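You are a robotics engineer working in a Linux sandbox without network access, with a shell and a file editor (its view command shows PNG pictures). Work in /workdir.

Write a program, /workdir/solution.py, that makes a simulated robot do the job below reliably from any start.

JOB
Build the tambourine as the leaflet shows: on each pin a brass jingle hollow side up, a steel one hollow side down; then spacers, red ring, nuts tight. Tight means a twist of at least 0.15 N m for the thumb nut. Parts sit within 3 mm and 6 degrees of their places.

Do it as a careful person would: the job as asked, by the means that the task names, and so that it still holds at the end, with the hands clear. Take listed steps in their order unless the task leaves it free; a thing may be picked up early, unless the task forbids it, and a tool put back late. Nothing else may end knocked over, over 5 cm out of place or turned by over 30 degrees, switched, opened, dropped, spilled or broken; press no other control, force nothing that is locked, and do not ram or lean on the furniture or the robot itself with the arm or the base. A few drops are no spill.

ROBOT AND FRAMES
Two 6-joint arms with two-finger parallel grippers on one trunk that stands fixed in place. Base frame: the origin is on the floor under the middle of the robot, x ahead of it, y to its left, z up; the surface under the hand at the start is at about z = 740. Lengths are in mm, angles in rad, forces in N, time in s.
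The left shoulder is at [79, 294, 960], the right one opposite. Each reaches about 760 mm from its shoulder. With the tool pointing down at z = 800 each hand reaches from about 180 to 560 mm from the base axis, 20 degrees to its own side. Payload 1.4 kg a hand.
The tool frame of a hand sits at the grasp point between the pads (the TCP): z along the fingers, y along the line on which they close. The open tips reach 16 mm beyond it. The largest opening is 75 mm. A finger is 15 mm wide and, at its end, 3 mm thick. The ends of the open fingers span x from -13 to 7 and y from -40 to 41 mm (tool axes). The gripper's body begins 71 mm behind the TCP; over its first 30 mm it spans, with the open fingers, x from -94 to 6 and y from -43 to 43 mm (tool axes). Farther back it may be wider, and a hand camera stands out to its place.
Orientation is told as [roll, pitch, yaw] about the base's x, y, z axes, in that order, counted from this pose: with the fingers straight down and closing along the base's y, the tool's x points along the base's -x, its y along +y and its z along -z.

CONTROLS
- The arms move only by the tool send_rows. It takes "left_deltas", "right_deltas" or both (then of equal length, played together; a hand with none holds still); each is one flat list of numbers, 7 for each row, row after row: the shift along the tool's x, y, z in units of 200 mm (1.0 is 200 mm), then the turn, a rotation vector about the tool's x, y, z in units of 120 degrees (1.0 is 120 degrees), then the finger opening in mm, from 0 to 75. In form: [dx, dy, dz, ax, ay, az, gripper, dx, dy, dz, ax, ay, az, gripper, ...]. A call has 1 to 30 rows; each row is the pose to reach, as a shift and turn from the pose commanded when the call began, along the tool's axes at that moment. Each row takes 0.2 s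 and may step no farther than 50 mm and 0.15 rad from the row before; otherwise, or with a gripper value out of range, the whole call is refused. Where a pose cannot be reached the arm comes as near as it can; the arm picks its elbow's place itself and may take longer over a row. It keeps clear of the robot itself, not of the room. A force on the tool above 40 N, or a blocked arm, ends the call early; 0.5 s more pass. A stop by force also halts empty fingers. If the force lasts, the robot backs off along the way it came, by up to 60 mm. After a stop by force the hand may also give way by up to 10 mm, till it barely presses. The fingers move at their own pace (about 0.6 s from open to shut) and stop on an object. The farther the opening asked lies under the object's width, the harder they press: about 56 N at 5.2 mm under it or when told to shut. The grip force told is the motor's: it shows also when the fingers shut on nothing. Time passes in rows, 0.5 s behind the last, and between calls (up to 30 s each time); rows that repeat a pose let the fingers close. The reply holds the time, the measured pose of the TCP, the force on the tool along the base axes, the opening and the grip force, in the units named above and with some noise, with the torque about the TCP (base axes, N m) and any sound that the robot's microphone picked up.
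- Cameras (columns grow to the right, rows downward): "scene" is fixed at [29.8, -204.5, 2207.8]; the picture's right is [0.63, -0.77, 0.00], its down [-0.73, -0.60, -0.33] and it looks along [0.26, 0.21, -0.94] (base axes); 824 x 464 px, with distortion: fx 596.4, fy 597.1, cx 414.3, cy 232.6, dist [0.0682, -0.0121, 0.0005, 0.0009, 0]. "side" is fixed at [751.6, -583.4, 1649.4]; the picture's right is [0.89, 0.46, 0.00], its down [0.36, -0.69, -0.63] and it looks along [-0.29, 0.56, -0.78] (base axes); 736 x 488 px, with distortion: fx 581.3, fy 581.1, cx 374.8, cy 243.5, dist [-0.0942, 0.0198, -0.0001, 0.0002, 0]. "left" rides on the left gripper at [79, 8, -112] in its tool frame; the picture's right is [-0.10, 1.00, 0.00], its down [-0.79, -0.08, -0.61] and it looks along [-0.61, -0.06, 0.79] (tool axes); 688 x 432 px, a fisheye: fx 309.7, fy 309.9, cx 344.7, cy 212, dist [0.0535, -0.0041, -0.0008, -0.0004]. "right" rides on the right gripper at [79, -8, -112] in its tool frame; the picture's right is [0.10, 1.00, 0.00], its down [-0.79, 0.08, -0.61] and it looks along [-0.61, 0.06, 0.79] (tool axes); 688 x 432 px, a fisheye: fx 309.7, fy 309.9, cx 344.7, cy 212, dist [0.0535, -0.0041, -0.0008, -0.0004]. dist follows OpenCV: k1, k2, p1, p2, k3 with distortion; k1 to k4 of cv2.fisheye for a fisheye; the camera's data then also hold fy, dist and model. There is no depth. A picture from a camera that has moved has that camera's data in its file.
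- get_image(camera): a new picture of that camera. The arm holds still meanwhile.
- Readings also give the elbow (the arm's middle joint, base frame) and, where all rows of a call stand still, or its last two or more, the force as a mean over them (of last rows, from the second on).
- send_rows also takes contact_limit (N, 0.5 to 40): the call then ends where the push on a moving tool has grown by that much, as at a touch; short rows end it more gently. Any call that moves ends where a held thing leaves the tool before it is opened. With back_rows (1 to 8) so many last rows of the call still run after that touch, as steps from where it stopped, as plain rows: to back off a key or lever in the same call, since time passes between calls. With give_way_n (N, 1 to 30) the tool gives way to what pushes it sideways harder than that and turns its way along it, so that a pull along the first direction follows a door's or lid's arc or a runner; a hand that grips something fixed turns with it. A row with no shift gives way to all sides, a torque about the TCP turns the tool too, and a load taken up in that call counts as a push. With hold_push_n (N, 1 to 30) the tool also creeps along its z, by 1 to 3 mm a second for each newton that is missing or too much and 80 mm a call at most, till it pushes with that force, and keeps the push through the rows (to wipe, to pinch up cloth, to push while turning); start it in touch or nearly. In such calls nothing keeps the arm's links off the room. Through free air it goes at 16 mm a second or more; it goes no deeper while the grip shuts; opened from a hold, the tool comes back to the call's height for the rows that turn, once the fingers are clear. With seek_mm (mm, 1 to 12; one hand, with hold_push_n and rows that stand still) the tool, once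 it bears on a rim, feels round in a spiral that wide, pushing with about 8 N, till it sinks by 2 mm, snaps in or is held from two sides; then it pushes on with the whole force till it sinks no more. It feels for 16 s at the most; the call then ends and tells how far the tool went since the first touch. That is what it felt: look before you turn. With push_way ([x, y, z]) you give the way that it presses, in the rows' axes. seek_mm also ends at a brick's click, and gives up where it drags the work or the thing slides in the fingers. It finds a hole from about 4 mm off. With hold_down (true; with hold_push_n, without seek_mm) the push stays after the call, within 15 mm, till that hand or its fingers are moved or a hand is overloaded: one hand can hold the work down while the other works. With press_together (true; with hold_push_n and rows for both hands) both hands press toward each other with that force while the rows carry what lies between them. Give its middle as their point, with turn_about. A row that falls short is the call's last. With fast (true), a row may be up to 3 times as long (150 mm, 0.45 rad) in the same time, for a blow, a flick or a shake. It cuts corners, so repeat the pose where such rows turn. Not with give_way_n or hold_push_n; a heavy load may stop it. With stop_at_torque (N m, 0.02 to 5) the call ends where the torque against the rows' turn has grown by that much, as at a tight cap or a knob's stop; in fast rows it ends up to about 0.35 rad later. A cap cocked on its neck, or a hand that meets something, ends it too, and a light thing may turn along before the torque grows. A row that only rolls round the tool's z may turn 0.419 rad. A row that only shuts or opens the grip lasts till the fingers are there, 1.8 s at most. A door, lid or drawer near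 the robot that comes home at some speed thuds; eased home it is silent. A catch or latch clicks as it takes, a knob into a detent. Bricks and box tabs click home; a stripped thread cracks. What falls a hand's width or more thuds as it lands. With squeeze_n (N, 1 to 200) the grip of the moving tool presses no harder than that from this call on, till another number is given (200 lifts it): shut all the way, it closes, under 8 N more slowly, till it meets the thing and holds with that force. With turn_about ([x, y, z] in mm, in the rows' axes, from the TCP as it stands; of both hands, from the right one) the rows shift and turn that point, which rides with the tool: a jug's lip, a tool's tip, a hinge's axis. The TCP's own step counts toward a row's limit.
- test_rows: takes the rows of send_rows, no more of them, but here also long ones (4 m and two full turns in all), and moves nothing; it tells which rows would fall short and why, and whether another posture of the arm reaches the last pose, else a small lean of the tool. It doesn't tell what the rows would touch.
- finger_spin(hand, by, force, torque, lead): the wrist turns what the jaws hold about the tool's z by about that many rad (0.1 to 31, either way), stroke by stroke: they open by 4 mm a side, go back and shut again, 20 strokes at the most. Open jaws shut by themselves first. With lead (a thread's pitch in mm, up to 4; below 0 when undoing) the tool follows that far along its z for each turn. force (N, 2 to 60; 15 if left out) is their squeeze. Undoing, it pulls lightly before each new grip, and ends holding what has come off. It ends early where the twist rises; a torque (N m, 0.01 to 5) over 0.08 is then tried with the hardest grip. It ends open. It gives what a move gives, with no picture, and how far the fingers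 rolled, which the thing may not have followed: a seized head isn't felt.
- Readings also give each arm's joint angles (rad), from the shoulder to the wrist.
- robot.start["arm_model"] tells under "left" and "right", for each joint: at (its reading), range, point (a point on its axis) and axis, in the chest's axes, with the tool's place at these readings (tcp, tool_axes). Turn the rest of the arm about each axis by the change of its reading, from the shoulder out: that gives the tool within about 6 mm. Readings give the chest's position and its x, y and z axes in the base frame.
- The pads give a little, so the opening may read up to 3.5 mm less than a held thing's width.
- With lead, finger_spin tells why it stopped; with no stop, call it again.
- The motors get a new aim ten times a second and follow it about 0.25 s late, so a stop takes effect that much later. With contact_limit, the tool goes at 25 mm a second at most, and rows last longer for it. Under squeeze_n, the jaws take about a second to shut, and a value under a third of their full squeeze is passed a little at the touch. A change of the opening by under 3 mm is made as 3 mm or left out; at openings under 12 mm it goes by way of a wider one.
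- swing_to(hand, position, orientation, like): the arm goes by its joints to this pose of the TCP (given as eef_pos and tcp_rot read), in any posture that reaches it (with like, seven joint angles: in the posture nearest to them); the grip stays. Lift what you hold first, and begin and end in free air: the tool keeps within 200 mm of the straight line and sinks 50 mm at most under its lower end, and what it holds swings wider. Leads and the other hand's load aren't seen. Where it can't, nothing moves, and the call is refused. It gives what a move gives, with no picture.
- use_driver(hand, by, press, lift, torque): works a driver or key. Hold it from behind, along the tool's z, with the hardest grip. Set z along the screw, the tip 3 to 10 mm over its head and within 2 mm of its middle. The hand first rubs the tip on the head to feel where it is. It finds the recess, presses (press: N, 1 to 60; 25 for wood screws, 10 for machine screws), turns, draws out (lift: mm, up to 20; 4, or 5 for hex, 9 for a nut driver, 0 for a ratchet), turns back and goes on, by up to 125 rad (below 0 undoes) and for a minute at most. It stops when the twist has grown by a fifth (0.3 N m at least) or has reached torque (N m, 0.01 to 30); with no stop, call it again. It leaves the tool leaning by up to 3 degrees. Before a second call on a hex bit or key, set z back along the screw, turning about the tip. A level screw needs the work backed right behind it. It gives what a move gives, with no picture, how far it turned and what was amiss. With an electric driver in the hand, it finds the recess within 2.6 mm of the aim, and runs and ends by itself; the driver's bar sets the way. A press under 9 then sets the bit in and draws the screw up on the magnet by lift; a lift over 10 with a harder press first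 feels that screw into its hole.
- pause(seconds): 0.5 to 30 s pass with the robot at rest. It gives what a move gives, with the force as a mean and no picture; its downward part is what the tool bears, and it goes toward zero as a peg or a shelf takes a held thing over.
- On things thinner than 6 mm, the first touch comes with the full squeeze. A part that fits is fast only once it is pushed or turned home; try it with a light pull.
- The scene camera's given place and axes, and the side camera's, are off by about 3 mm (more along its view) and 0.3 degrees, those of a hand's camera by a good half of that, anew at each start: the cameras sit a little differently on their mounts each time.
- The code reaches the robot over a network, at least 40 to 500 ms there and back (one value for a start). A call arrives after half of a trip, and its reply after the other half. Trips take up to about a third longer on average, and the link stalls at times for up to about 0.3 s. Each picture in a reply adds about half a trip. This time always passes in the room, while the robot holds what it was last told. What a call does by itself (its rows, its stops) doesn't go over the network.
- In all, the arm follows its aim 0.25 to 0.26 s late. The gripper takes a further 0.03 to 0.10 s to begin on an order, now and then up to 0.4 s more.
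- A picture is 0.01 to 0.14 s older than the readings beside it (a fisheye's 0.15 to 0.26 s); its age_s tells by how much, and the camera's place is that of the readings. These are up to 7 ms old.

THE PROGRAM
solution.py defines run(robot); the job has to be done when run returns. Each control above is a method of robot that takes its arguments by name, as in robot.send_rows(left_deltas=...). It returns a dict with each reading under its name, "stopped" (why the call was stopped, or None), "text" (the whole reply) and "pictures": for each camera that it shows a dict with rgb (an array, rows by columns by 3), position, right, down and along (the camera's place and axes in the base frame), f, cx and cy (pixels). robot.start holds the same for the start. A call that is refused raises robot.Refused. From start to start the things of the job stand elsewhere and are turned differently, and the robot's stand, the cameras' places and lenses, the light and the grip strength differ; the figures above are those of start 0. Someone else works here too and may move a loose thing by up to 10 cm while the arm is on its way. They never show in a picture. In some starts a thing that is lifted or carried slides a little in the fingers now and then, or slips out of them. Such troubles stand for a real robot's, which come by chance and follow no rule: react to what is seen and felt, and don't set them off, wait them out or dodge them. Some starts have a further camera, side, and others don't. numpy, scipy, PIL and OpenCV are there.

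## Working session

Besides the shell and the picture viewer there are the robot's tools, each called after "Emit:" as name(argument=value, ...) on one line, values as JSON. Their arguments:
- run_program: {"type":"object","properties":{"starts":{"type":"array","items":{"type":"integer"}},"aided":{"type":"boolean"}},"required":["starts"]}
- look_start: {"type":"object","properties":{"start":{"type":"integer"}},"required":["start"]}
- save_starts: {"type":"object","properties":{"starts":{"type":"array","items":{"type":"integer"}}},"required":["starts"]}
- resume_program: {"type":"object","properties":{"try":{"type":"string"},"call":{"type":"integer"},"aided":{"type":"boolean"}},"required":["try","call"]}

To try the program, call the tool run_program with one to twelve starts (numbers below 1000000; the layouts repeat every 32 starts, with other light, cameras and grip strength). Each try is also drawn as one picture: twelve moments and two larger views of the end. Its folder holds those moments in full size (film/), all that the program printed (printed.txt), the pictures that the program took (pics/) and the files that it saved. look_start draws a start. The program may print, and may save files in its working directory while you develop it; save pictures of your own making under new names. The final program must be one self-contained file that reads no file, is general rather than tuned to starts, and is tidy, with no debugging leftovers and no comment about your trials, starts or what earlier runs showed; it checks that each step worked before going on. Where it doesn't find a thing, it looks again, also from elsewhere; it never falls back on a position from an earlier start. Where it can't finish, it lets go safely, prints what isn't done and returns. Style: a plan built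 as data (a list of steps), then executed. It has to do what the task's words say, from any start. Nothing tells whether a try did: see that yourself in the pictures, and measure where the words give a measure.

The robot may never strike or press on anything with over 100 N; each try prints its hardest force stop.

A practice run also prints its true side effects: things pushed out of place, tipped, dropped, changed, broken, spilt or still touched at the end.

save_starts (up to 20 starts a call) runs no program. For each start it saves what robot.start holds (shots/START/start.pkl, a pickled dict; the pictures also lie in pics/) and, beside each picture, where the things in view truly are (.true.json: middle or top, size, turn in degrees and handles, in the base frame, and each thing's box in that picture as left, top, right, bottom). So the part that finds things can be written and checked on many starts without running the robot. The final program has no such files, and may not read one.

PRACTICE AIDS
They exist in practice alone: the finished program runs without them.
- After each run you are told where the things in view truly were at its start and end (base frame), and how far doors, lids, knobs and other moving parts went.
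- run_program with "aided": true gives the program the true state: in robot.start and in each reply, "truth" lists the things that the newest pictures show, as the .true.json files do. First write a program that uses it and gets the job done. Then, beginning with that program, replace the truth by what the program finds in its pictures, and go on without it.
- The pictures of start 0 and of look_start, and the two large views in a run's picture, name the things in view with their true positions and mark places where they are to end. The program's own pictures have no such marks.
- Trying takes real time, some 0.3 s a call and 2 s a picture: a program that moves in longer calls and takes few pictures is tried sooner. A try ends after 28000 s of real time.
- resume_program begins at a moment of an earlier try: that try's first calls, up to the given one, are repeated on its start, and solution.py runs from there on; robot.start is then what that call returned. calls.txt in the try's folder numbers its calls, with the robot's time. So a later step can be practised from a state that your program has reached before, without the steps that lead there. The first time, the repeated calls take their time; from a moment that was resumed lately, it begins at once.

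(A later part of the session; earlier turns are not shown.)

```bash
cd /workdir && cat src/50_bench.py src/60_job.py
```

```text
# ------------------------------------------------------------------ knowing where everything lies

SURE = {"pin ring": 0.45, "red ring": 0.4, "brass jingle": 0.4, "steel jingle": 0.55, "spacer": 0.55, "nut": 0.62}
ROUGH = [0.06, 0.06, 0.06, 20, 20, 20]


def level(pose):
    """The pose of a ring laid flat on the table."""
    return Pose(at_height(pose.t, TABLE), turn(pose.yaw * UP))


def turned_like(pose, yaw, period):
    """The pose turned about its axis by whole periods to come nearest to this yaw."""
    pose.R = pose.R @ turn((yaw + wrap(pose.yaw - yaw, period) - pose.yaw) * UP)
    return pose


def support(pose, votes):
    """The weight of the votes (yaw, weight) that have a ring's studs or wide holes where this pose has them."""
    return sum(weight for yaw, weight in votes if abs(wrap(yaw - pose.yaw, 3 * POST_STEP)) < POST_STEP / 2)


def voted(pose, votes):
    return max((Pose(pose.t, pose.R @ turn(k * POST_STEP * UP)) for k in (0, 1, -1)),
               key=lambda trial: support(trial, votes))


def bare_mat(view):
    """Where on a grid over the top the picture shows bare mat from well above, and the grid's points."""
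    mat, free, points = plan_view(view, view.colours["mat"], np.array([400, 200]), TABLE + 2, 680, 4.0)
    return (mat * free > 0.4) & (norm(points - view.p, axis=2) < 1.8 * (view.p[2] - TABLE)), points


class Bench:
    """The two arms and what their cameras and the fixed ones know of the work top."""

    def __init__(self, robot):
        self.robot = robot
        self.left, self.right = self.arms = Arm(robot, "left"), Arm(robot, "right")
        self.cameras = [name for name in ("scene", "side") if name in robot.start["pictures"]]
        self.loose = {kind: [] for kind in LOOKS}
        self.mirages = {kind: [] for kind in LOOKS}  # where a thing seemed to lie, but a closer look found none
        self.astray = Counter()  # parts that have been taken from where they were kept, and are not placed yet
        self.lost_at = MIDDLE  # where the hand was when a part last went astray
        self.bosses = []  # those on the board from which the jingle has been taken
        self.views, self.landmarks = [], {}
        self.ring, self.ring_lost, self.capped = None, False, False
        self.fitted = [[] for _ in range(9)]

    def park(self, arm):
        side = np.sign(arm.shoulder[1])
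        place = np.array([210, 420 * side, 960])
        if norm(arm.pose()[0] - place) > 40:
            arm.travel(place, attitude(0.5 * side, 0), settle=0)

    def make_room_for(self, arm):
        self.park(self.left if arm is self.right else self.right)

    def note(self, view, centre=MIDDLE, reach=750.0, kinds=LOOKS):
        """Add the loose things that a picture shows to those known, but for kinds of which one may have fallen."""
        for kind in (kind for kind in kinds if not self.astray[kind]):
            for place, _ in spot(view, kind, centre, reach, SURE[kind]):
                built_in = self.ring and "ring" not in kind and abs(gap(place, self.ring.t) - BOLT_CIRCLE) < 18
                if not built_in:
                    self.forget(kind, place)
                    self.loose[kind].append(place)
        self.views = self.views[-5:] + [view]
        mat, points = bare_mat(view)
        self.left.wall = points[0, mat.sum(0) > 25, 1].max(initial=self.left.wall)

    def forget(self, kind, place):
        apart = 150 if "ring" in kind else 30
        self.loose[kind] = [known for known in self.loose[kind] if gap(known, place) > apart]

    def overview(self):
        """Look over the whole top with the fixed cameras, the arms out of their way."""
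        for arm in self.arms:
            self.park(arm)
        self.loose, self.views = {kind: self.loose[kind] if self.astray[kind] else [] for kind in LOOKS}, []
        for camera in self.cameras[::-1]:
            reply = self.robot.get_image(camera=camera)
            view = View(reply["pictures"][camera])
            for arm in self.arms:
                p, R, joints = arm.skeleton(arm.q)
                hand = p - 90 * R[:, 2]
                for a, b, size in ((*joints[1:3], 45), (*joints[2:4], 45), (joints[3], hand, 70),
                                   (hand, p, 55), (hand, hand - 70 * R[:, 0], 70), (hand, p + R @ arm.mount[0], 35)):
                    corners = size * np.array(list(itertools.product((1, -1), repeat=3)))
                    view.cover(view.free, np.vstack([a + corners, b + corners]), 1)
            self.note(view)
        say("overview", {k: np.round(v)[:, :2].tolist() for k, v in self.loose.items() if v})  # DEV

    def look_down(self, arm, place, height=930.0):
        """A picture of a place from high up, from as near as the hand can come."""
        way = place - arm.shoulder
        self.make_room_for(arm)
        for radius in np.arange(min(norm(way[:2]) + 10, 560), 150, -30):
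            for lean in (0, 0.2, 0.4):
                p, R = at_height(arm.shoulder + radius * ray(bearing(way)), height), attitude(bearing(way), lean)
                q = arm.joints_for(p, R, margin=0.08)
                if q is not None and arm.crowding(q, 75, []) < 3:
                    arm.travel(p, R)
                    return arm.look()
        raise Trouble(f"the {arm.side} hand cannot look at {np.round(place)}")

    def sweep(self, arm, enough):
        """Search the arm's side of the top with its own camera till enough is found."""
        side = np.sign(arm.shoulder[1])
        for x, y in ((300, 300), (330, 80), (310, 520), (520, 450), (560, 250), (500, 50)):
            if enough():
                return
            place = np.array([x, y * side, TABLE])
            self.note(self.look_down(arm, place), place, 260.0)

    def find(self, arm, kind):
        """The nearest loose thing of a kind; if none is known it is looked for."""
        def likely():
            return [place for place in self.loose[kind] if all(gap(place, one) > 25 for one in self.mirages[kind])]

        if not likely():
            self.overview()
            self.sweep(arm, likely)
        if not self.loose[kind]:
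            raise Trouble(f"no loose {kind} is to be seen")
        return min(likely() or self.loose[kind], key=lambda place: gap(place, arm.shoulder))

    def obstacles(self, around, skip=None, floor=TABLE):
        """Upright cylinders (x, y, radius, top) for what rises above the floor near a place, but the thing at `skip`."""
        def other(place, apart):
            return skip is None or gap(place, skip) > apart

        def wall(centre, top):
            return [(point, 12, top) for point in centre + BOLT_CIRCLE * ray(np.arange(28) * np.pi / 14)]

        found = [(place, radius, top) for place in self.bosses + self.loose["brass jingle"] + self.loose["steel jingle"]
                 for radius, top in ((38, BOARD), (18, BOSS), (2, PEG))]
        for kind, part in PARTS.items():
            found += [(place, part.radius, BOARD * ("jingle" in kind) + part.stored + part.half)
                      for place in self.loose[kind]]
        for place in self.loose["red ring"]:
            found += wall(place, RED_HEIGHT) if other(place, 30) else []
        if self.ring and other(self.ring.t, 5):
            found += wall(self.ring.t, RED_SEAT + RED_HEIGHT if self.capped else BLACK_HEIGHT)
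            for index, kinds in enumerate(self.fitted):
                post = self.ring.post(index, 0)
                found.append((post, 5, STUD_TOP if index in STUDS else PIN_TOP))
                found += [(post, PARTS[kind].radius, PARTS[kind].seat + PARTS[kind].half) for kind in kinds]
        return [(*place[:2], radius, TABLE + top) for place, radius, top in found
                if gap(place, around) < 200 and TABLE + top > floor + 1 and other(place, 12)]

    def room(self, ignore=()):
        """Grid points of the top and the width of bare mat round each; the discs in `ignore` count as bare."""
        bare = 0
        for view in self.views:
            mat, points = bare_mat(view)
            bare = bare | mat
        bare = cv2.medianBlur(bare.astype(np.uint8), 3)
        for x, y, radius, _ in self.obstacles(np.array([350, 150])) + self.obstacles(np.array([350, 400])):
            bare[np.hypot(points[..., 0] - x, points[..., 1] - y) < radius] = 0
        for place, radius in ignore:
            bare[norm(points[..., :2] - place[:2], axis=2) < radius] = 1
        return points, 4 * cv2.distanceTransform(bare, cv2.DIST_L2, 5)

    def ring_model(self):
        """Outline, colour test and marks by which the tambourine shows at this stage."""
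        bare = 23.0 if any(self.fitted[index] for index in PINS) else 14.0
        posts = [index for index in (STUDS if self.capped else range(9)) if "nut" not in self.fitted[index]]
        hidden = [(BOLT_CIRCLE * ray(index * POST_STEP) + (PARTS[kind].seat + PARTS[kind].half) * UP,
                   PARTS[kind].radius + 3) for index in range(9) for kind in self.fitted[index]]
        if self.capped:
            top = RED_SEAT + RED_HEIGHT
            return (ring_outline(RED_SEAT, top, RED_BEVEL, [disc for disc in hidden if disc[0][2] > top]), red_edge,
                    lambda view, pose: post_marks(view, pose, posts) + hole_marks(view, pose, PINS, top))
        return ring_outline(hidden=hidden), black_edge, lambda view, pose: post_marks(view, pose, posts, bare)

    def seated_marks(self, view, weight):
        """The middles of the topmost parts on the posts, as marks for the fit."""
        marks = []
        for index, kinds in enumerate(self.fitted):
            for kind in kinds[-1:]:
                seat = BOLT_CIRCLE * ray(index * POST_STEP) + PARTS[kind].seat * UP
                seen = see_part(view, kind, Pose(self.ring.place(seat)), [0.01, 0.01, 0.01, 3, 3, 0.5], (6, 4, 3, 2))
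                if seen.share > 0.6 and seen.count > 20:
                    marks.append(([seat] * 2, [view.pixels(seen.t)] * 2, np.eye(2), [weight] * 2))
        return marks

    @staticmethod
    def turn_to_pins(view, pose):
        return turn_to_holes(view, pose, RED_SEAT + RED_HEIGHT, PINS)

    def see_ring(self, view, covered=False):
        """The tambourine's pose in a hand's picture, or None unless it shows about where it was."""
        outline, test, marks = self.ring_model()
        fixed = [] if self.capped else self.seated_marks(view, 2.0 if covered else 1.2)
        spread = np.array([0.003, 0.003, 0.03, 5, 5, 3.5 if covered or self.capped else 2.2])
        start = adjust(view, *join(*fixed), self.ring, self.ring, spread, 1.5)[0] if len(fixed) > 1 else None
        if self.capped:
            start = self.turn_to_pins(view, fit(view, outline, test, self.ring, spread, (20, 12, 6, 3)))
        pose = fit(view, outline, test, start if self.capped else self.ring, spread,
                   (6 if start else 9, 5, 3, 2, 2), start, marks, fixed)
        found = len(marks(view, pose)) + len(fixed)
        say("    ring", round(pose.share, 2), pose.count, found, pose.t - self.ring.t, turn_of(pose.R @ self.ring.R.T) * 57.3)  # DEV
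        if pose.share + 0.03 * found < 0.58 or pose.count + 5 * len(fixed) < (20 if found else 45):
            return None
        self.ring = level(pose)
        return pose

    def lose_ring(self):
        self.ring_lost = True
        raise Trouble("the tambourine is not where it was")

    def sight(self, view, kind, near, spread):
        """A ring's pose in a hand's picture, wherever it lies near a place, and how sure its turn is."""
        built, nuts = kind == "pin ring", [index for index in STUDS if "nut" in self.fitted[index]]
        outline, test, marks = self.ring_model() if built else (RED_OUTLINE, red_edge, hole_marks)
        for place, _ in spot(view, "red ring" if built and self.capped else kind, near, 140.0, 0.12)[:2]:
            pose = fit(view, ring_outline() if built and not self.capped else outline, test, Pose(place), spread,
                       (22, 14, 8, 4, 3))
            if built and nuts:
                pose, sure = turn_to_nuts(view, pose, nuts, self.ring.yaw)
                pose = self.turn_to_pins(view, pose)
            elif built:
                pose, sure = turn_to_posts(view, pose, STUDS if self.capped else range(9),
                                           23.0 if any(self.fitted) else 14.0)
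                pose, sure = turned_like(pose, self.ring.yaw if self.ring else 0, 3 * POST_STEP), sure / 14
            else:
                pose, sure = turn_to_wide_holes(view, pose)
            pose = fit(view, outline, test, pose, spread, (3, 2, 2), extra=marks)
            say("  sight", kind, round(pose.share, 2), pose.count, round(sure, 1), pose.t, turn_of(pose.R)[:2] * 57.3, round(np.degrees(pose.yaw), 1))  # DEV
            if pose.share > 0.55 and pose.count > 45:
                return pose, sure
        return None, 0.0

    def viewpoints(self, arm, centre):
        """Varied poses from which the hand's camera sees much of a ring."""
        rim = centre + BOLT_CIRCLE * ray(np.arange(18) * np.pi / 9)
        facing, poses = bearing(centre - arm.shoulder), []
        for turned, lean, height in ((0, 0, 880), (1.1, 0, 825), (-1.1, 0, 825), (0, 0.55, 830), (0.6, 0.3, 860),
                                     (-0.6, 0.3, 860), (0, 0, 820)):
            options = []
            for back, more in itertools.product(range(-60, 300, 30), (0, 0.2, 0.4)):
                R = attitude(facing + turned, lean + more)
                p = at_height(centre - back * ray(facing) + 30 * ray(facing + turned), height)
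                q = arm.joints_for(p, R, margin=0.12)
                if q is not None and arm.crowding(q, 75, []) < 3:
                    options.append((arm.would_see(rim, p, R).sum() - gap(p, centre) / 40 - 5 * more, back, more, p, R))
            if options and max(options)[0] > 4:
                poses.append(max(options)[3:])
        return poses

    def sightings(self, arm, kind, place):
        """Look at a ring from one side after another; gives each picture, the pose in it, and how sure its turn is."""
        self.make_room_for(arm)
        for p, R in self.viewpoints(arm, place):
            if arm.joints_for(p, R) is not None:
                arm.approach(p, R, grip=75)
                view = arm.look()
                seen, sure = self.sight(view, kind, place, ROUGH)
                if sure > 0.6:
                    yield view, seen, sure

    def study(self, arm, count, spread):
        """Look at the pin ring from several sides, which gives both its pose and the arm's true geometry."""
        place = self.ring.t if self.ring else self.find(arm, "pin ring")
        name, pose, votes = len(self.landmarks), None, []
        for view, seen, sure in self.sightings(arm, "pin ring", place):
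            self.landmarks.setdefault(name, (Pose(place, level(seen).R), spread))
            votes.append((seen.yaw, sure))
            seen = turned_like(seen, self.landmarks[name][0].yaw, POST_STEP)
            arm.sightings.append(Sighting(name, view.q, view.p, view.R, seen))
< truncated lines 273-523 >
... arm.dip(tip, ground - beyond, relax=True)
            if arm.point(tip)[2] > ground - beyond + 3.5:
                break
        higher = arm.point(tip)[2] - ground
        say("  touch %.1f" % higher, arm.force)  # DEV
        if higher > 6:
            raise Trouble(f"the fingers are held up beside the {lying.kind}")
        if lying.grounded:
            lying = moved(lying, lying.pose.t + higher * UP)
        view = arm.look()
        return within(view.tool, see_lying(view, lying, 3.0, 0.0 if lying.grounded else 0.6))

    def fetch(self, arm, lying, index=None):
        """Pick up a part; with an index, in such a way that it can go on that post."""
        kind = lying.kind
        self.make_room_for(arm)
        lying, R = self.close_in(arm, lying, index)
        lying = self.straddle(arm, lying, R)
        held = self.touch_down(arm, lying)
        arm.set_grip(0, squeeze_n=40)
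        say("  closed", arm.opening, held.t)  # DEV
        if abs(arm.opening - 2 * PARTS[kind].radius + 1) > 3:
            arm.set_grip(jaws_for(kind))
            raise Trouble(f"the fingers missed the {kind}")
        arm.held = kind, Pose([held.t[0], np.median(arm.midlines or [0]), held.t[2]], held.R)
        self.depth_error = np.mean(self.depth_errors[arm.side, kind])
        if lying.kept:
            self.forget(kind, lying.pose.t)
            self.bosses += [at_height(lying.pose.t, TABLE)] * ("jingle" in kind)
        self.astray[kind] = max(self.astray[kind] + lying.kept, 1)
        arm.rise(16, 6)

    def let_go(self, arm, by=12.0):
        """Open the fingers a little and draw the hand away upward."""
        arm.shift(np.zeros(6), hold=0)
        arm.set_grip(arm.opening + by, 4)
        arm.held = None
        arm.rise(30, 10)

    def free_places(self, near, keep_off=()):
        """Bare places for a small part where the left hand reaches straight down, those close to a place first."""
        points, room = self.room()
        cost = norm(points[..., :2] - near[:2], axis=2) + 20 * np.clip(55 - room, 0, None)
        cost += 20 * np.clip(norm(points[..., :2] - self.left.shoulder[:2], axis=2) - 440, 0, None)
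        cost += 20 * np.clip(300 - points[..., 0], 0, None) + 20 * np.clip(points[..., 1] - 520, 0, None)
        for centre in keep_off:
            cost += 20 * np.clip(165 - norm(points[..., :2] - centre[:2], axis=2), 0, None)
        for _ in range(12):
            place = at_height(points[np.unravel_index(cost.argmin(), cost.shape)], TABLE)
            cost[norm(points[..., :2] - place[:2], axis=2) < 45] = np.inf
            yield place

    def put_down(self, arm, keep_off=()):
        """Stand the small part that the hand holds on the mat. Gives how it lies."""
        kind, held = arm.held
        part = PARTS[kind]
        depth = max(part.fallen, ((held.t - TIPS) @ held.R[:, 2]).max())
        for place in self.free_places(arm.pose()[0], keep_off):
            R = self.grasp_attitude(arm, Lying(kind, Pose(place + depth * UP), depth, True, True), lean_of(held.R),
                                    2 * part.radius + 12)[1]
            if R is not None:
                break
        else:
            raise Trouble(f"there is no place to put the {kind} down")
        R = tilted(R @ held.R[:, 2]).T @ R
        self.make_room_for(arm)
        arm.approach(place + (depth + 5) * UP - R @ held.t, R)
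        arm.dip(held.t, TABLE + depth - 4)
        place = at_height(arm.point(held.t), TABLE)
        self.let_go(arm)
        if "jingle" in kind:
            return Lying(kind, Pose(place + part.fallen * UP), part.fallen, True, False)
        self.astray[kind] -= 1
        self.loose[kind].append(place)
        return standing(kind, place)

    def peeks(self, arm, place):
        """Pictures of a place from close by and from different sides."""
        self.make_room_for(arm)
        facing, views = bearing(place - arm.shoulder), []
        for turned in (0.8, 0, -0.8):
            for lean, share in itertools.product(LEANS, (1, 0.6, 0.3)):
                R = attitude(facing + share * turned, lean)
                p = at_height(place, TABLE + 62 + 12 * self.capped) - R @ PAD
                q = arm.at_ease(p, R, 0.1, 8)
                if q is not None and arm.crowding(q, 75, self.obstacles(place)) < 5:
                    arm.approach(p, R, grip=75)
                    views.append(arm.look())
                    break
        return views

    def accounted(self, kind):
        """The places of the parts of a kind that are where they were kept or where they belong."""
        return self.loose[kind] + [self.ring.post(index, 0) for index in range(9) if kind in self.fitted[index]]

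    def inspect(self, kind, place):
        """How a part lies that may have fallen near a place, or None if there is none."""
        views = self.peeks(min(self.arms, key=lambda arm: gap(arm.shoulder, place)), place)
        part = PARTS[kind]
        if not views:
            return None
        if "jingle" not in kind:
            seen = max((see_lying(view, standing(kind, start), 7.0, 0.5) for view in views
                        for start, _ in spot(view, kind, place, 40.0, 0.1)[:1]),
                       key=lambda pose: pose.share, default=Pose(place))
            return standing(kind, seen.t)._replace(kept=False) if seen.share > 0.7 else None
        pose = fallen_jingle(views, kind, place, self.accounted(kind))
        say("  inspected", pose and (round(pose.share, 2), pose.t, pose.R[:, 2] * 100), truth_of(views[0], kind, place))  # DEV
        if pose is None:
            return None
        if pose.R[2, 2] < 0:
            raise Trouble(f"the {kind} lies upside down")
        if lean_of(pose.R) < 0.1 and pose.t[2] < TABLE + part.fallen + 6.5:
            return Lying(kind, Pose(at_height(pose.t, TABLE + part.fallen)), part.fallen, True, False)
        pose.t[2] = max(pose.t[2] - 3 * (kind == "steel jingle"), TABLE + part.fallen + part.radius * lean_of(pose.R) / 2)
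        return Lying(kind, pose, min(pose.t[2] - TABLE, 9), False, False)

    def fallen_part(self, kind):
        """Search for a part that has fallen. Gives how it lies, or None."""
        self.overview()
        alike = {"spacer": ["spacer", "steel jingle"]}.get(kind, [kind])
        known = [(place, PARTS[other].radius + 6) for other in alike for place in self.accounted(other)]
        places = spot_fallen(self.views, kind, known + [(place, 25) for place in self.mirages[kind]])
        say("  fallen", [(np.round(place[:2]).tolist(), round(float(score), 2)) for place, score in places[:4]])  # DEV
        for place, _ in sorted(places, key=lambda one: gap(one[0], self.lost_at) / 600 - one[1])[:3] + [(self.lost_at, 0)]:
            lying = self.inspect(kind, place)
            if lying:
                return lying
            self.mirages[kind].append(place)
        return None

    def ring_past(self, arm, view):
        """The tambourine's pose from a picture in which the held part hides some of it, or None."""
        part, held = PARTS[arm.held[0]], carried(view.tool, arm.held[1])
        view.cover(view.free, held.place(np.vstack([
            (part.radius + 1) * ray(np.arange(12) * np.pi / 6) + z * UP for z in (-part.half - 1, part.half + 2)])), 2)
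        return self.see_ring(view)

    def measure(self, arm, index):
        """From one picture: the held part's mouth (tool frame), the post's tip, and the line of sight."""
        view = arm.look()
        kind, held = arm.held[0], see_in_hand(view, *arm.held, arm.midlines)
        say("    held", round(held.share, 2), held.count, held.t, turn_of(view.tool[1] @ held.R)[:2] * 57.3)  # DEV
        if held.share < 0.35:
            raise Trouble(f"the {kind} does not show between the fingers")
        arm.held = kind, held
        arm.midlines += [held.t[1]] * bool(kind != "steel jingle" and held.share > 0.8)
        seen, ring = carried(view.tool, held), self.ring_past(arm, view) or self.lose_ring()
        mouth = seen.place(PARTS[kind].mouth * UP)
        sight = (mouth - view.p) / norm(mouth - view.p)
        a, b = truth_of(view, kind, mouth), truth_of(view, "pin ring", mouth)  # DEV
        record(arm=arm.side, kind=kind, index=index, call=CALLS[0], p=view.p, R=view.R, tool=view.tool, opening=arm.opening, seen=seen, ring=ring, fitted=[list(f) for f in self.fitted], a=a, b=b, capped=self.capped)  # DEV
        if a and b and gap(a["centre"], mouth) < 20:  # DEV
            e = (seen.t - ring.post(index, 0)) - (np.array(a["centre"]) - at_height(b["centre"], 740) - (self.ring.post(index, 0) - self.ring.t))  # DEV
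            h = ray(bearing(sight))  # DEV
            say("    TRUTH", kind, np.array([e @ h, e @ np.cross(UP, h), e[2]]), round(np.degrees(np.arccos(-sight[2]))))  # DEV
        p, R = view.tool
        return R.T @ (mouth + self.depth_error * sight - p), ring.post(index, PARTS[kind].tip), sight

    def hover(self, arm, index):
        """Hold the part level over a post, so that the wrist alone can line it up. Gives what measure does."""
        kind, held = arm.held
        part = PARTS[kind]
        attitudes = (self.post_attitude(arm, kind, index, max(lean_of(held.R) + more, 0), worst)
                     for worst in (8, 14) for more in (0, -0.04, 0.04, -0.08, 0.08))
        R = next((R for R in attitudes if R is not None), None)
        if R is None:
            raise Trouble(f"post {index} is out of reach")
        self.make_room_for(arm)
        mouth, tip = held.place(part.mouth * UP), self.ring.post(index, part.tip)
        for _ in range(4):
            touch = arm.reach(tip - R @ mouth, R)
            arm.approach(*arm.pose(arm.arc(touch, 22, mouth)), drop=15)
            mouth, tip, sight = self.measure(arm, index)
            axis = R @ arm.held[1].R[:, 2]
            say("   hover", (arm.swing_onto(mouth, tip) - arm.q)[FINE] * 1000, arm.point(mouth) - tip)  # DEV
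            if axis[2] < np.cos(0.09):
                R = turn(np.cross(axis, UP)) @ R
            elif (np.abs(arm.swing_onto(mouth, tip) - arm.q)[4:] < [0.04, 0.18]).all():
                break
        return mouth, tip, sight

    def thread(self, arm, index):
        """Bring the held part's hole over the tip of a post and down onto it, feeling about if it bears on it."""
        kind, part, sunk = arm.held[0], PARTS[arm.held[0]], False
        mouth, tip, sight = self.hover(arm, index)
        ahead = ray(bearing(sight))
        aside = np.cross(UP, ahead)
        for forth, across in PECKS:
            arm.line_up(mouth, tip + forth * ahead + across * aside)
            for push in (9, 13):
                arm.dip(mouth, tip[2] - push)
                e = arm.point(mouth) - tip  # DEV
                say("   dip", push, np.array([e @ ahead, e @ aside, e[2]]), arm.force)  # DEV
                if not 1.5 < tip[2] - arm.point(mouth)[2] < part.sink + 0.8:
                    break
            view = arm.look()
            expected = carried(view.tool, arm.held[1])
            seen = see_part(view, kind, expected, [0.02, 0.02, 0.01, 0.7, 0.7, 0.7], (3, 2, 2))
            offset = arm.point(mouth) - tip
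            say("   contact", np.array([offset @ ahead, offset @ aside, offset[2]]), round(seen.share, 2), seen.count, seen.t - expected.t, "depth %.1f" % self.depth_error)  # DEV
            if kind == "nut" and offset[2] < -7.5:
                self.lose_ring()
            if offset[2] < -part.sink and norm(offset[:2]) < 7:
                if sunk or (seen.share > 0.25 and norm(seen.t - expected.t) < 1.8):
                    self.depth_errors[arm.side, kind].append(self.depth_error)
                    return
                sunk = True
            elif -part.sink < offset[2] < 7:
                self.depth_error += 0.9 * offset[2]
            arm.dip(mouth, tip[2] + 14, relax=True)
            before = arm.held[1].t
            mouth, tip, sight = self.measure(arm, index)
            sunk &= norm(arm.held[1].t - before) < 1.5
            if arm.pose()[1][2] @ arm.held[1].R[:, 2] < np.cos(0.14):
                mouth, tip, sight = self.hover(arm, index)
        raise Trouble(f"the {kind} does not go onto post {index}")

    def is_seated(self, arm, kind, index):
        """Whether a picture from the hand shows the part in its place on the post."""
        arm.rise(10, settle=3)
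        view = arm.look()
        seat = Pose((self.see_ring(view) or self.ring).post(index, PARTS[kind].seat))
        seen = see_part(view, kind, seat, [0.05, 0.05, 0.01, 3, 3, 1.5], WIDE)
        t = truth_of(view, kind, seat.t)  # DEV
        say("  seated", kind, index, round(seen.share, 2), seen.count, seen.t - seat.t, "brass %.2f" % coverage(view, "brass", seat, 8, 19), t and (t["centre"], t["tilt"], t["foot_top_z"]))  # DEV
        if kind == "steel jingle":
            return coverage(view, "brass", seat, 8, 19) < 0.06
        return seen.share > 0.4 and norm(seen.t - seat.t) < 6

    def next_part(self, arm, kind):
        """How the kept part of a kind lies that is nearest to an arm."""
        place = self.find(arm, kind)
        if all(gap(place, one) > 25 for one in self.mirages[kind]):
            return standing(kind, place)
        self.forget(kind, place)
        lying = self.inspect(kind, place)
        if lying is None:
            raise Trouble(f"no {kind} is to be found")
        return lying

    def take_for(self, kind, index):
        """Pick up a part for a post, a fallen one first. One that lies too awkwardly is put somewhere better first."""
        arms = (self.right, self.left) if "jingle" in kind else (self.left,)
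        lying = self.fallen_part(kind) if self.astray[kind] else None
        for _ in range(3):
            parts = [lying or self.next_part(arm, kind) for arm in arms]
            costs = [self.easiest_grasp(arm, one, index)[0] + 4 * (arm is self.left) for arm, one in zip(arms, parts)]
            if min(costs) < np.inf:
                arm = arms[np.argmin(costs)]
                self.fetch(arm, parts[np.argmin(costs)], index)
                return arm
            arm = min(self.arms, key=lambda arm: self.easiest_grasp(arm, parts[0])[0])
            self.fetch(arm, parts[0])
            lying = self.put_down(arm, [self.ring.t])
        raise Trouble(f"no {kind} can be taken so that it goes on post {index}")

    def note_fitted(self, kind, index):
        self.fitted[index].append(kind)
        self.astray[kind] -= 1

    def slip_on(self, kind, index):
        """Put a jingle or a spacer on a post."""
        arm = self.right if self.right.held else self.left if self.left.held else self.take_for(kind, index)
        self.thread(arm, index)
        if kind == "spacer":
            p, R = arm.pose()
            arm.move(p - 12 * UP, R, 4, settle=1)
        self.let_go(arm)
        if not self.is_seated(arm, kind, index):
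            raise Trouble(f"the {kind} is not on post {index}")
        self.note_fitted(kind, index)
```

```bash
cd /workdir && sed -n 268,300p src/50_bench.py; sed -n 1,228p src/60_job.py
```

```text
        for view, seen, sure in self.sightings(arm, "pin ring", place):
            self.landmarks.setdefault(name, (Pose(place, level(seen).R), spread))
            votes.append((seen.yaw, sure))
            seen = turned_like(seen, self.landmarks[name][0].yaw, POST_STEP)
            arm.sightings.append(Sighting(name, view.q, view.p, view.R, seen))
            places, misfits = arm.calibrate(self.landmarks)
            pose = places[name]
            say("   misfits", misfits, pose.t - place)  # DEV
            if misfits.max() > 16 or gap(pose.t, place) > 10 + 3 * spread:
                del arm.sightings[-len(votes):]
                arm.calibrate(self.landmarks)
                votes = []
                break
            if len(votes) == count:
                break
        if len(votes) < 2:
            self.loose["pin ring"] = []
            raise Trouble("the pin ring is not where it was seen")
        say("studied", arm.side, pose.t, np.degrees(pose.yaw), arm.zero * 1000, arm.offset)  # DEV
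        return voted(pose, votes)

    def locate(self, arm, kind, place):
        """A ring's pose from the hand's pictures, as many as it takes to be sure of its turn."""
        votes = []
        for _, seen, sure in self.sightings(arm, kind, place):
            votes.append((seen.yaw, sure))
            pose = voted(level(seen), votes)
            if support(pose, votes) > 1.2 + 0.5 * sum(sure for _, sure in votes):
                break
        if not votes:
            self.loose[kind] = []
            raise Trouble(f"the {kind} is not where it was seen")
        return pose


# ------------------------------------------------------------------------------- handling small parts

TIPS = np.array([[7.0, 0.0, 16.5], [-5.0, 0.0, 16.5]])  # the corners of the fingertips
PAD = np.array([-1.0, 0.0, 10.0])  # about where the fingers hold things
LEANS = np.arange(0, 0.99, 0.06)
WIDE = 9, 7, 5, 3, 2, 2
PECKS = ((0, 0), (0, 0), (-2.2, 0), (2.2, 0), (-1.1, 1.9), (1.1, -1.9), (1.1, 1.9), (-1.1, -1.9), (0, 0), (-4.2, 0),
         (4.2, 0))
# How a small part lies: its pose, how far below its origin the fingertips are to reach, whether they meet the
# ground there, and whether it is still where it was kept.
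Lying = namedtuple("Lying", "kind pose depth grounded kept")


def standing(kind, place):
    """A part as it is kept: a jingle on its board, anything else on the mat."""
    depth = PARTS[kind].stored
    return Lying(kind, Pose(at_height(place, TABLE + BOARD * ("jingle" in kind) + depth)), depth, True, True)


def moved(lying, origin):
    return lying._replace(pose=Pose(origin, lying.pose.R))


def low_tip(R):
    """The lower corner of the fingertips."""
    return TIPS[(TIPS @ R[2]).argmin()]


def grip_point(up, depth):
    """The middle of the line on which the fingers meet a wall, their tips so deep below it; up: in the tool's axes."""
    x = np.linspace(-9, 7, 33)
    z = ((TIPS @ up).min() + depth - up[0] * x) / up[2]
    on = z < TIPS[0, 2]
    return np.array([x[on].mean(), 0, z[on].mean()])


def hand_at(lying, R):
    """The tool's place for taking a part."""
    return lying.pose.t - R @ grip_point(lying.pose.R[:, 2] @ R, lying.depth)


def jaws_for(kind):
    return 2 * PARTS[kind].radius + 20


def lean_of(R):
    return np.arccos(np.clip(abs(R[2, 2]), 0, 1))


def carried(frame, pose):
    """The base frame's pose of what has this pose in the frame (position, axes)."""
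    return Pose(frame[0] + frame[1] @ pose.t, frame[1] @ pose.R, pose.share, pose.count)


def within(frame, pose):
    """A pose told in the frame (position, axes)."""
    return carried((-frame[1].T @ frame[0], frame[1].T), pose)


def see_lying(view, lying, slack, trust):
    """The pose of a part that lies about so, give or take the slack; trust: in the height that its size suggests."""
    kind, (origin, axes) = lying.kind, (lying.pose.t, lying.pose.R)
    sight, best = (origin - view.p) / norm(origin - view.p), Pose(origin, axes)
    for deeper in (0, 1.5, -1.5):
        start = Pose(origin + deeper * slack * sight, axes)
        trial = see_part(view, kind, start, [0.01 if lying.grounded else 0.04] * 3 + [slack] * 3, WIDE)
        if trial.share > best.share + 0.05 and abs((trial.t - origin) @ sight) < 5 + slack:
            best = trial
        if best.share > 0.85:
            break
    if best.share < 0.6 and not lying.kept:
        eye = eye_marks(view, lying.pose, *EYES[kind], reach=7.0)
        if eye:
            best = adjust(view, *join(*eye), lying.pose, lying.pose, np.array([1e-4] * 3 + [7, 7, 0.01]), 3.0)[0]
            best.share = 0.6
    say("   lying", round(best.share, 2), best.count, best.t - origin)  # DEV
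    best.t = on_sight_line(view, best.t, origin[2] + trust * (best.t[2] - origin[2]))
    return best


def see_in_hand(view, kind, held, midline_known):
    """The pose in the tool's frame of a part that was held so; it may have slid or turned between the fingers.

    One picture tells little of the part's distance, so it is free to shift one way only: across the line
    of sight, or down where it has slid.
    """
    down, view, steel = -view.tool[1][2], view.told_in(view.tool), kind == "steel jingle"
    trust = 0.9 if steel else 0.4  # in the hole rather than the outline: steel mirrors what is near
    aside = 0.002 if steel and midline_known else 0.4

    def seen_from(start, way, spread, tilting):
        frame = np.zeros(3), turn([0, -np.arctan2(way[2], way[0]), 0])
        seen, start = view.told_in(frame), within(frame, start)
        pose = see_part(seen, kind, start, [tilting, tilting, 0.02, spread, aside, 0.05], (4, 3, 2, 2))
        eye = eye_marks(seen, pose, *EYES[kind])
        if eye:
            spread = np.array([1e-4, 1e-4, 1e-4, 3, 7 * aside, 0.01])
            centred = adjust(seen, *join(*eye), pose, pose, spread, 3.0)[0]
            if norm(centred.t - pose.t) < 2 * trust:
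                pose.t, pose.share = pose.t + trust * (centred.t - pose.t), pose.share + 0.4
        return carried(frame, pose)

    across = np.cross([0, 1, 0], held.t - view.p)
    best = first = seen_from(held, across, 0.7, 0.002 if steel else 0.02)
    if first.share < 0.7:
        for slide, tilt in itertools.product((0, 2.5, -2.5, 5, -5, 8), (0, -0.15, 0.15, -0.35, 0.35)):
            trial = seen_from(Pose(held.t + slide * down, turn([0, tilt, 0]) @ held.R), down, 1.5, 0.04)
            trial.share -= 0.3 * abs(tilt)
            best = trial if trial.share > max(best.share, first.share + 0.25) else best
    return best


class Handwork(Bench):
    """Taking, putting down and threading jingles, spacers and nuts."""

    def __init__(self, robot):
        super().__init__(robot)
        # How much farther from the camera than was reckoned the parts in each hand have been.
        self.depth_errors = {(arm.side, kind): [0.0] for arm in self.arms for kind in PARTS}
        self.depth_error = 0.0

    def grasp_attitude(self, arm, lying, lean, opening):
        """The cost of the best attitude with this lean for taking or putting down a part, and that attitude."""
        origin = lying.pose.t
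        around = self.obstacles(origin, origin, origin[2] - lying.depth)
        facing, options = bearing(origin - arm.shoulder), [(np.inf, 9, None)]
        for turned in np.arange(-1.8, 1.81, 0.2):
            R = lying.pose.R @ attitude(facing + turned, lean)
            p = hand_at(lying, R)
            q = arm.at_ease(p, R, 0.12)
            if q is not None and q[2] > 1.0 - lean:  # a stretched elbow lands badly; leaning spares it
                crowding = arm.crowding(q, opening, around)
                if crowding < (12 if lying.kept else 25):
                    options.append((crowding + abs(turned) + arm.shuns(p, R), turned, R))
        return min(options)[::2]

    def post_attitude(self, arm, kind, index, lean, worst=8.0):
        """The best attitude with this lean for putting a part on a post, or None."""
        part = PARTS[kind]
        origin = self.ring.post(index, part.tip - part.mouth)
        rim = self.ring.t + BOLT_CIRCLE * ray(np.arange(36) * np.pi / 18) + BLACK_HEIGHT * UP
        worth = np.exp(-norm(rim - origin, axis=1) / 120)
        around = self.obstacles(origin, origin, origin[2] - part.stored - part.sink - 3)
        facing, options = bearing(origin - arm.shoulder), []
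        for turned in np.arange(-1.8, 1.81, 0.15):
            R = attitude(facing + turned, lean)
            p = origin - R @ grip_point(R[2], part.stored)
            q = arm.at_ease(p - 7 * UP, R, 1.6 / worst)
            if q is not None:
                roll = norm(np.linalg.pinv(arm.rates(q, PAD)[:, FINE])[2, :2])
                cost = (arm.crowding(q, 2 * part.radius + 10, around) + 60 * roll
                        - 0.5 * worth @ arm.would_see(rim, p + 20 * UP, R) - 3 * turned * (kind == "nut"))
                options += [(cost + 0.5 * arm.shuns(p, R), turned, R)] if roll < 0.05 and cost < worst else []
        return min(options)[2] if options else None

    def easiest_grasp(self, arm, lying, index=None):
        """The cost of the easiest attitude for taking a part, and that attitude; with an index, for that post."""
        best = np.inf, None
        for lean in LEANS if index is None else LEANS[:1 if lying.kind == "nut" else 11]:
            if 25 * lean > best[0]:
                break
            cost, R = self.grasp_attitude(arm, lying, lean, jaws_for(lying.kind))
            if cost + 25 * lean < best[0] and (
                    index is None or self.post_attitude(arm, lying.kind, index, lean) is not None):
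                best = cost + 25 * lean, R
        return best

    def close_in(self, arm, lying, index):
        """Look at a kept part from just above it. Gives how it lies, and the attitude for taking it."""
        kind = lying.kind
        for _ in range(4):
            place, R = lying.pose.t, self.easiest_grasp(arm, lying, index)[1]
            if R is None:
                raise Trouble(f"the {kind} at {np.round(place)} is out of reach")
            if not lying.kept:
                return lying, R
            arm.follow(arm.route(arm.upward(arm.reach(hand_at(lying, R), R), 35)[-1]), grip=75)
            view = arm.look()
            starts = [place] + [spotted for spotted, _ in spot(view, kind, place, 24.0, 0.15)[:1]]
            seen = max((see_lying(view, standing(kind, start), 7.0, 0.5) for start in starts),
                       key=lambda pose: pose.share)
            t = truth_of(view, kind, place)  # DEV
            say("  fetch", arm.side, kind, np.round(place[:2]), "lean", round(lean_of(R), 2), round(seen.share, 2), seen.count, seen.t - place, t and seen.t - t["centre"])  # DEV
            self.forget(kind, place)
            if seen.share > 0.45:
                self.loose[kind].append(at_height(seen.t, TABLE))
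                return moved(lying, seen.t), R
            self.note(view, place, 130.0, [kind])
            near = [known for known in self.loose[kind] if gap(known, place) < (24 if "jingle" in kind else 130)]
            if not near:
                break
            lying = standing(kind, min(near, key=lambda known: gap(known, place)))
        self.mirages[kind].append(place)
        raise Trouble(f"the {kind} is not where it was seen")

    def straddle(self, arm, lying, R):
        """Bring the open fingers down on both sides of a part, a little short of their depth. Gives how it lies."""
        misses = []
        for slack in (2.0, 2.3, 2.6, 2.9, 3.2, 3.5):
            goal = hand_at(lying, R) - 0.7 * sum(misses) / (len(misses) + 1)
            above = arm.pose(arm.arc(arm.reach(goal, R), 4))
            arm.approach(*above, grip=jaws_for(lying.kind))
            misses.append(arm.pose()[0] - above[0])
            seen = see_lying(arm.look(), lying, 4.0, 0.3 if lying.grounded else 0.6)
            if seen.share < 0.35:
                self.mirages[lying.kind].append(lying.pose.t)
                raise Trouble(f"the {lying.kind} does not show between the fingers")
            lying = lying._replace(pose=Pose(seen.t, lying.pose.R if lying.grounded else tilted(seen.R[:, 2])))
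            goal = hand_at(lying, R)
            landing = arm.pose(arm.arc(arm.q, goal[2] - arm.pose()[0][2]))[0]
            say("  around", landing - goal)  # DEV
            if gap(landing, goal) < 1.2 * slack:
                return lying
        raise Trouble(f"the fingers do not come to rest round the {lying.kind}")

    def touch_down(self, arm, lying):
        """Lower the fingertips to the ground, which tells how high the part lies. Gives its pose in the hand."""
        tip, ground = low_tip(arm.pose()[1]), lying.pose.t[2] - lying.depth
        arm.set_grip(2 * PARTS[lying.kind].radius + 6, 2)
        for beyond in (8, 14) if lying.grounded else (1,):
            arm.dip(tip, ground - beyond, relax=True)
            if arm.point(tip)[2] > ground - beyond + 3.5:
                break
        higher = arm.point(tip)[2] - ground
        say("  touch %.1f" % higher, arm.force)  # DEV
        if higher > 6:
```

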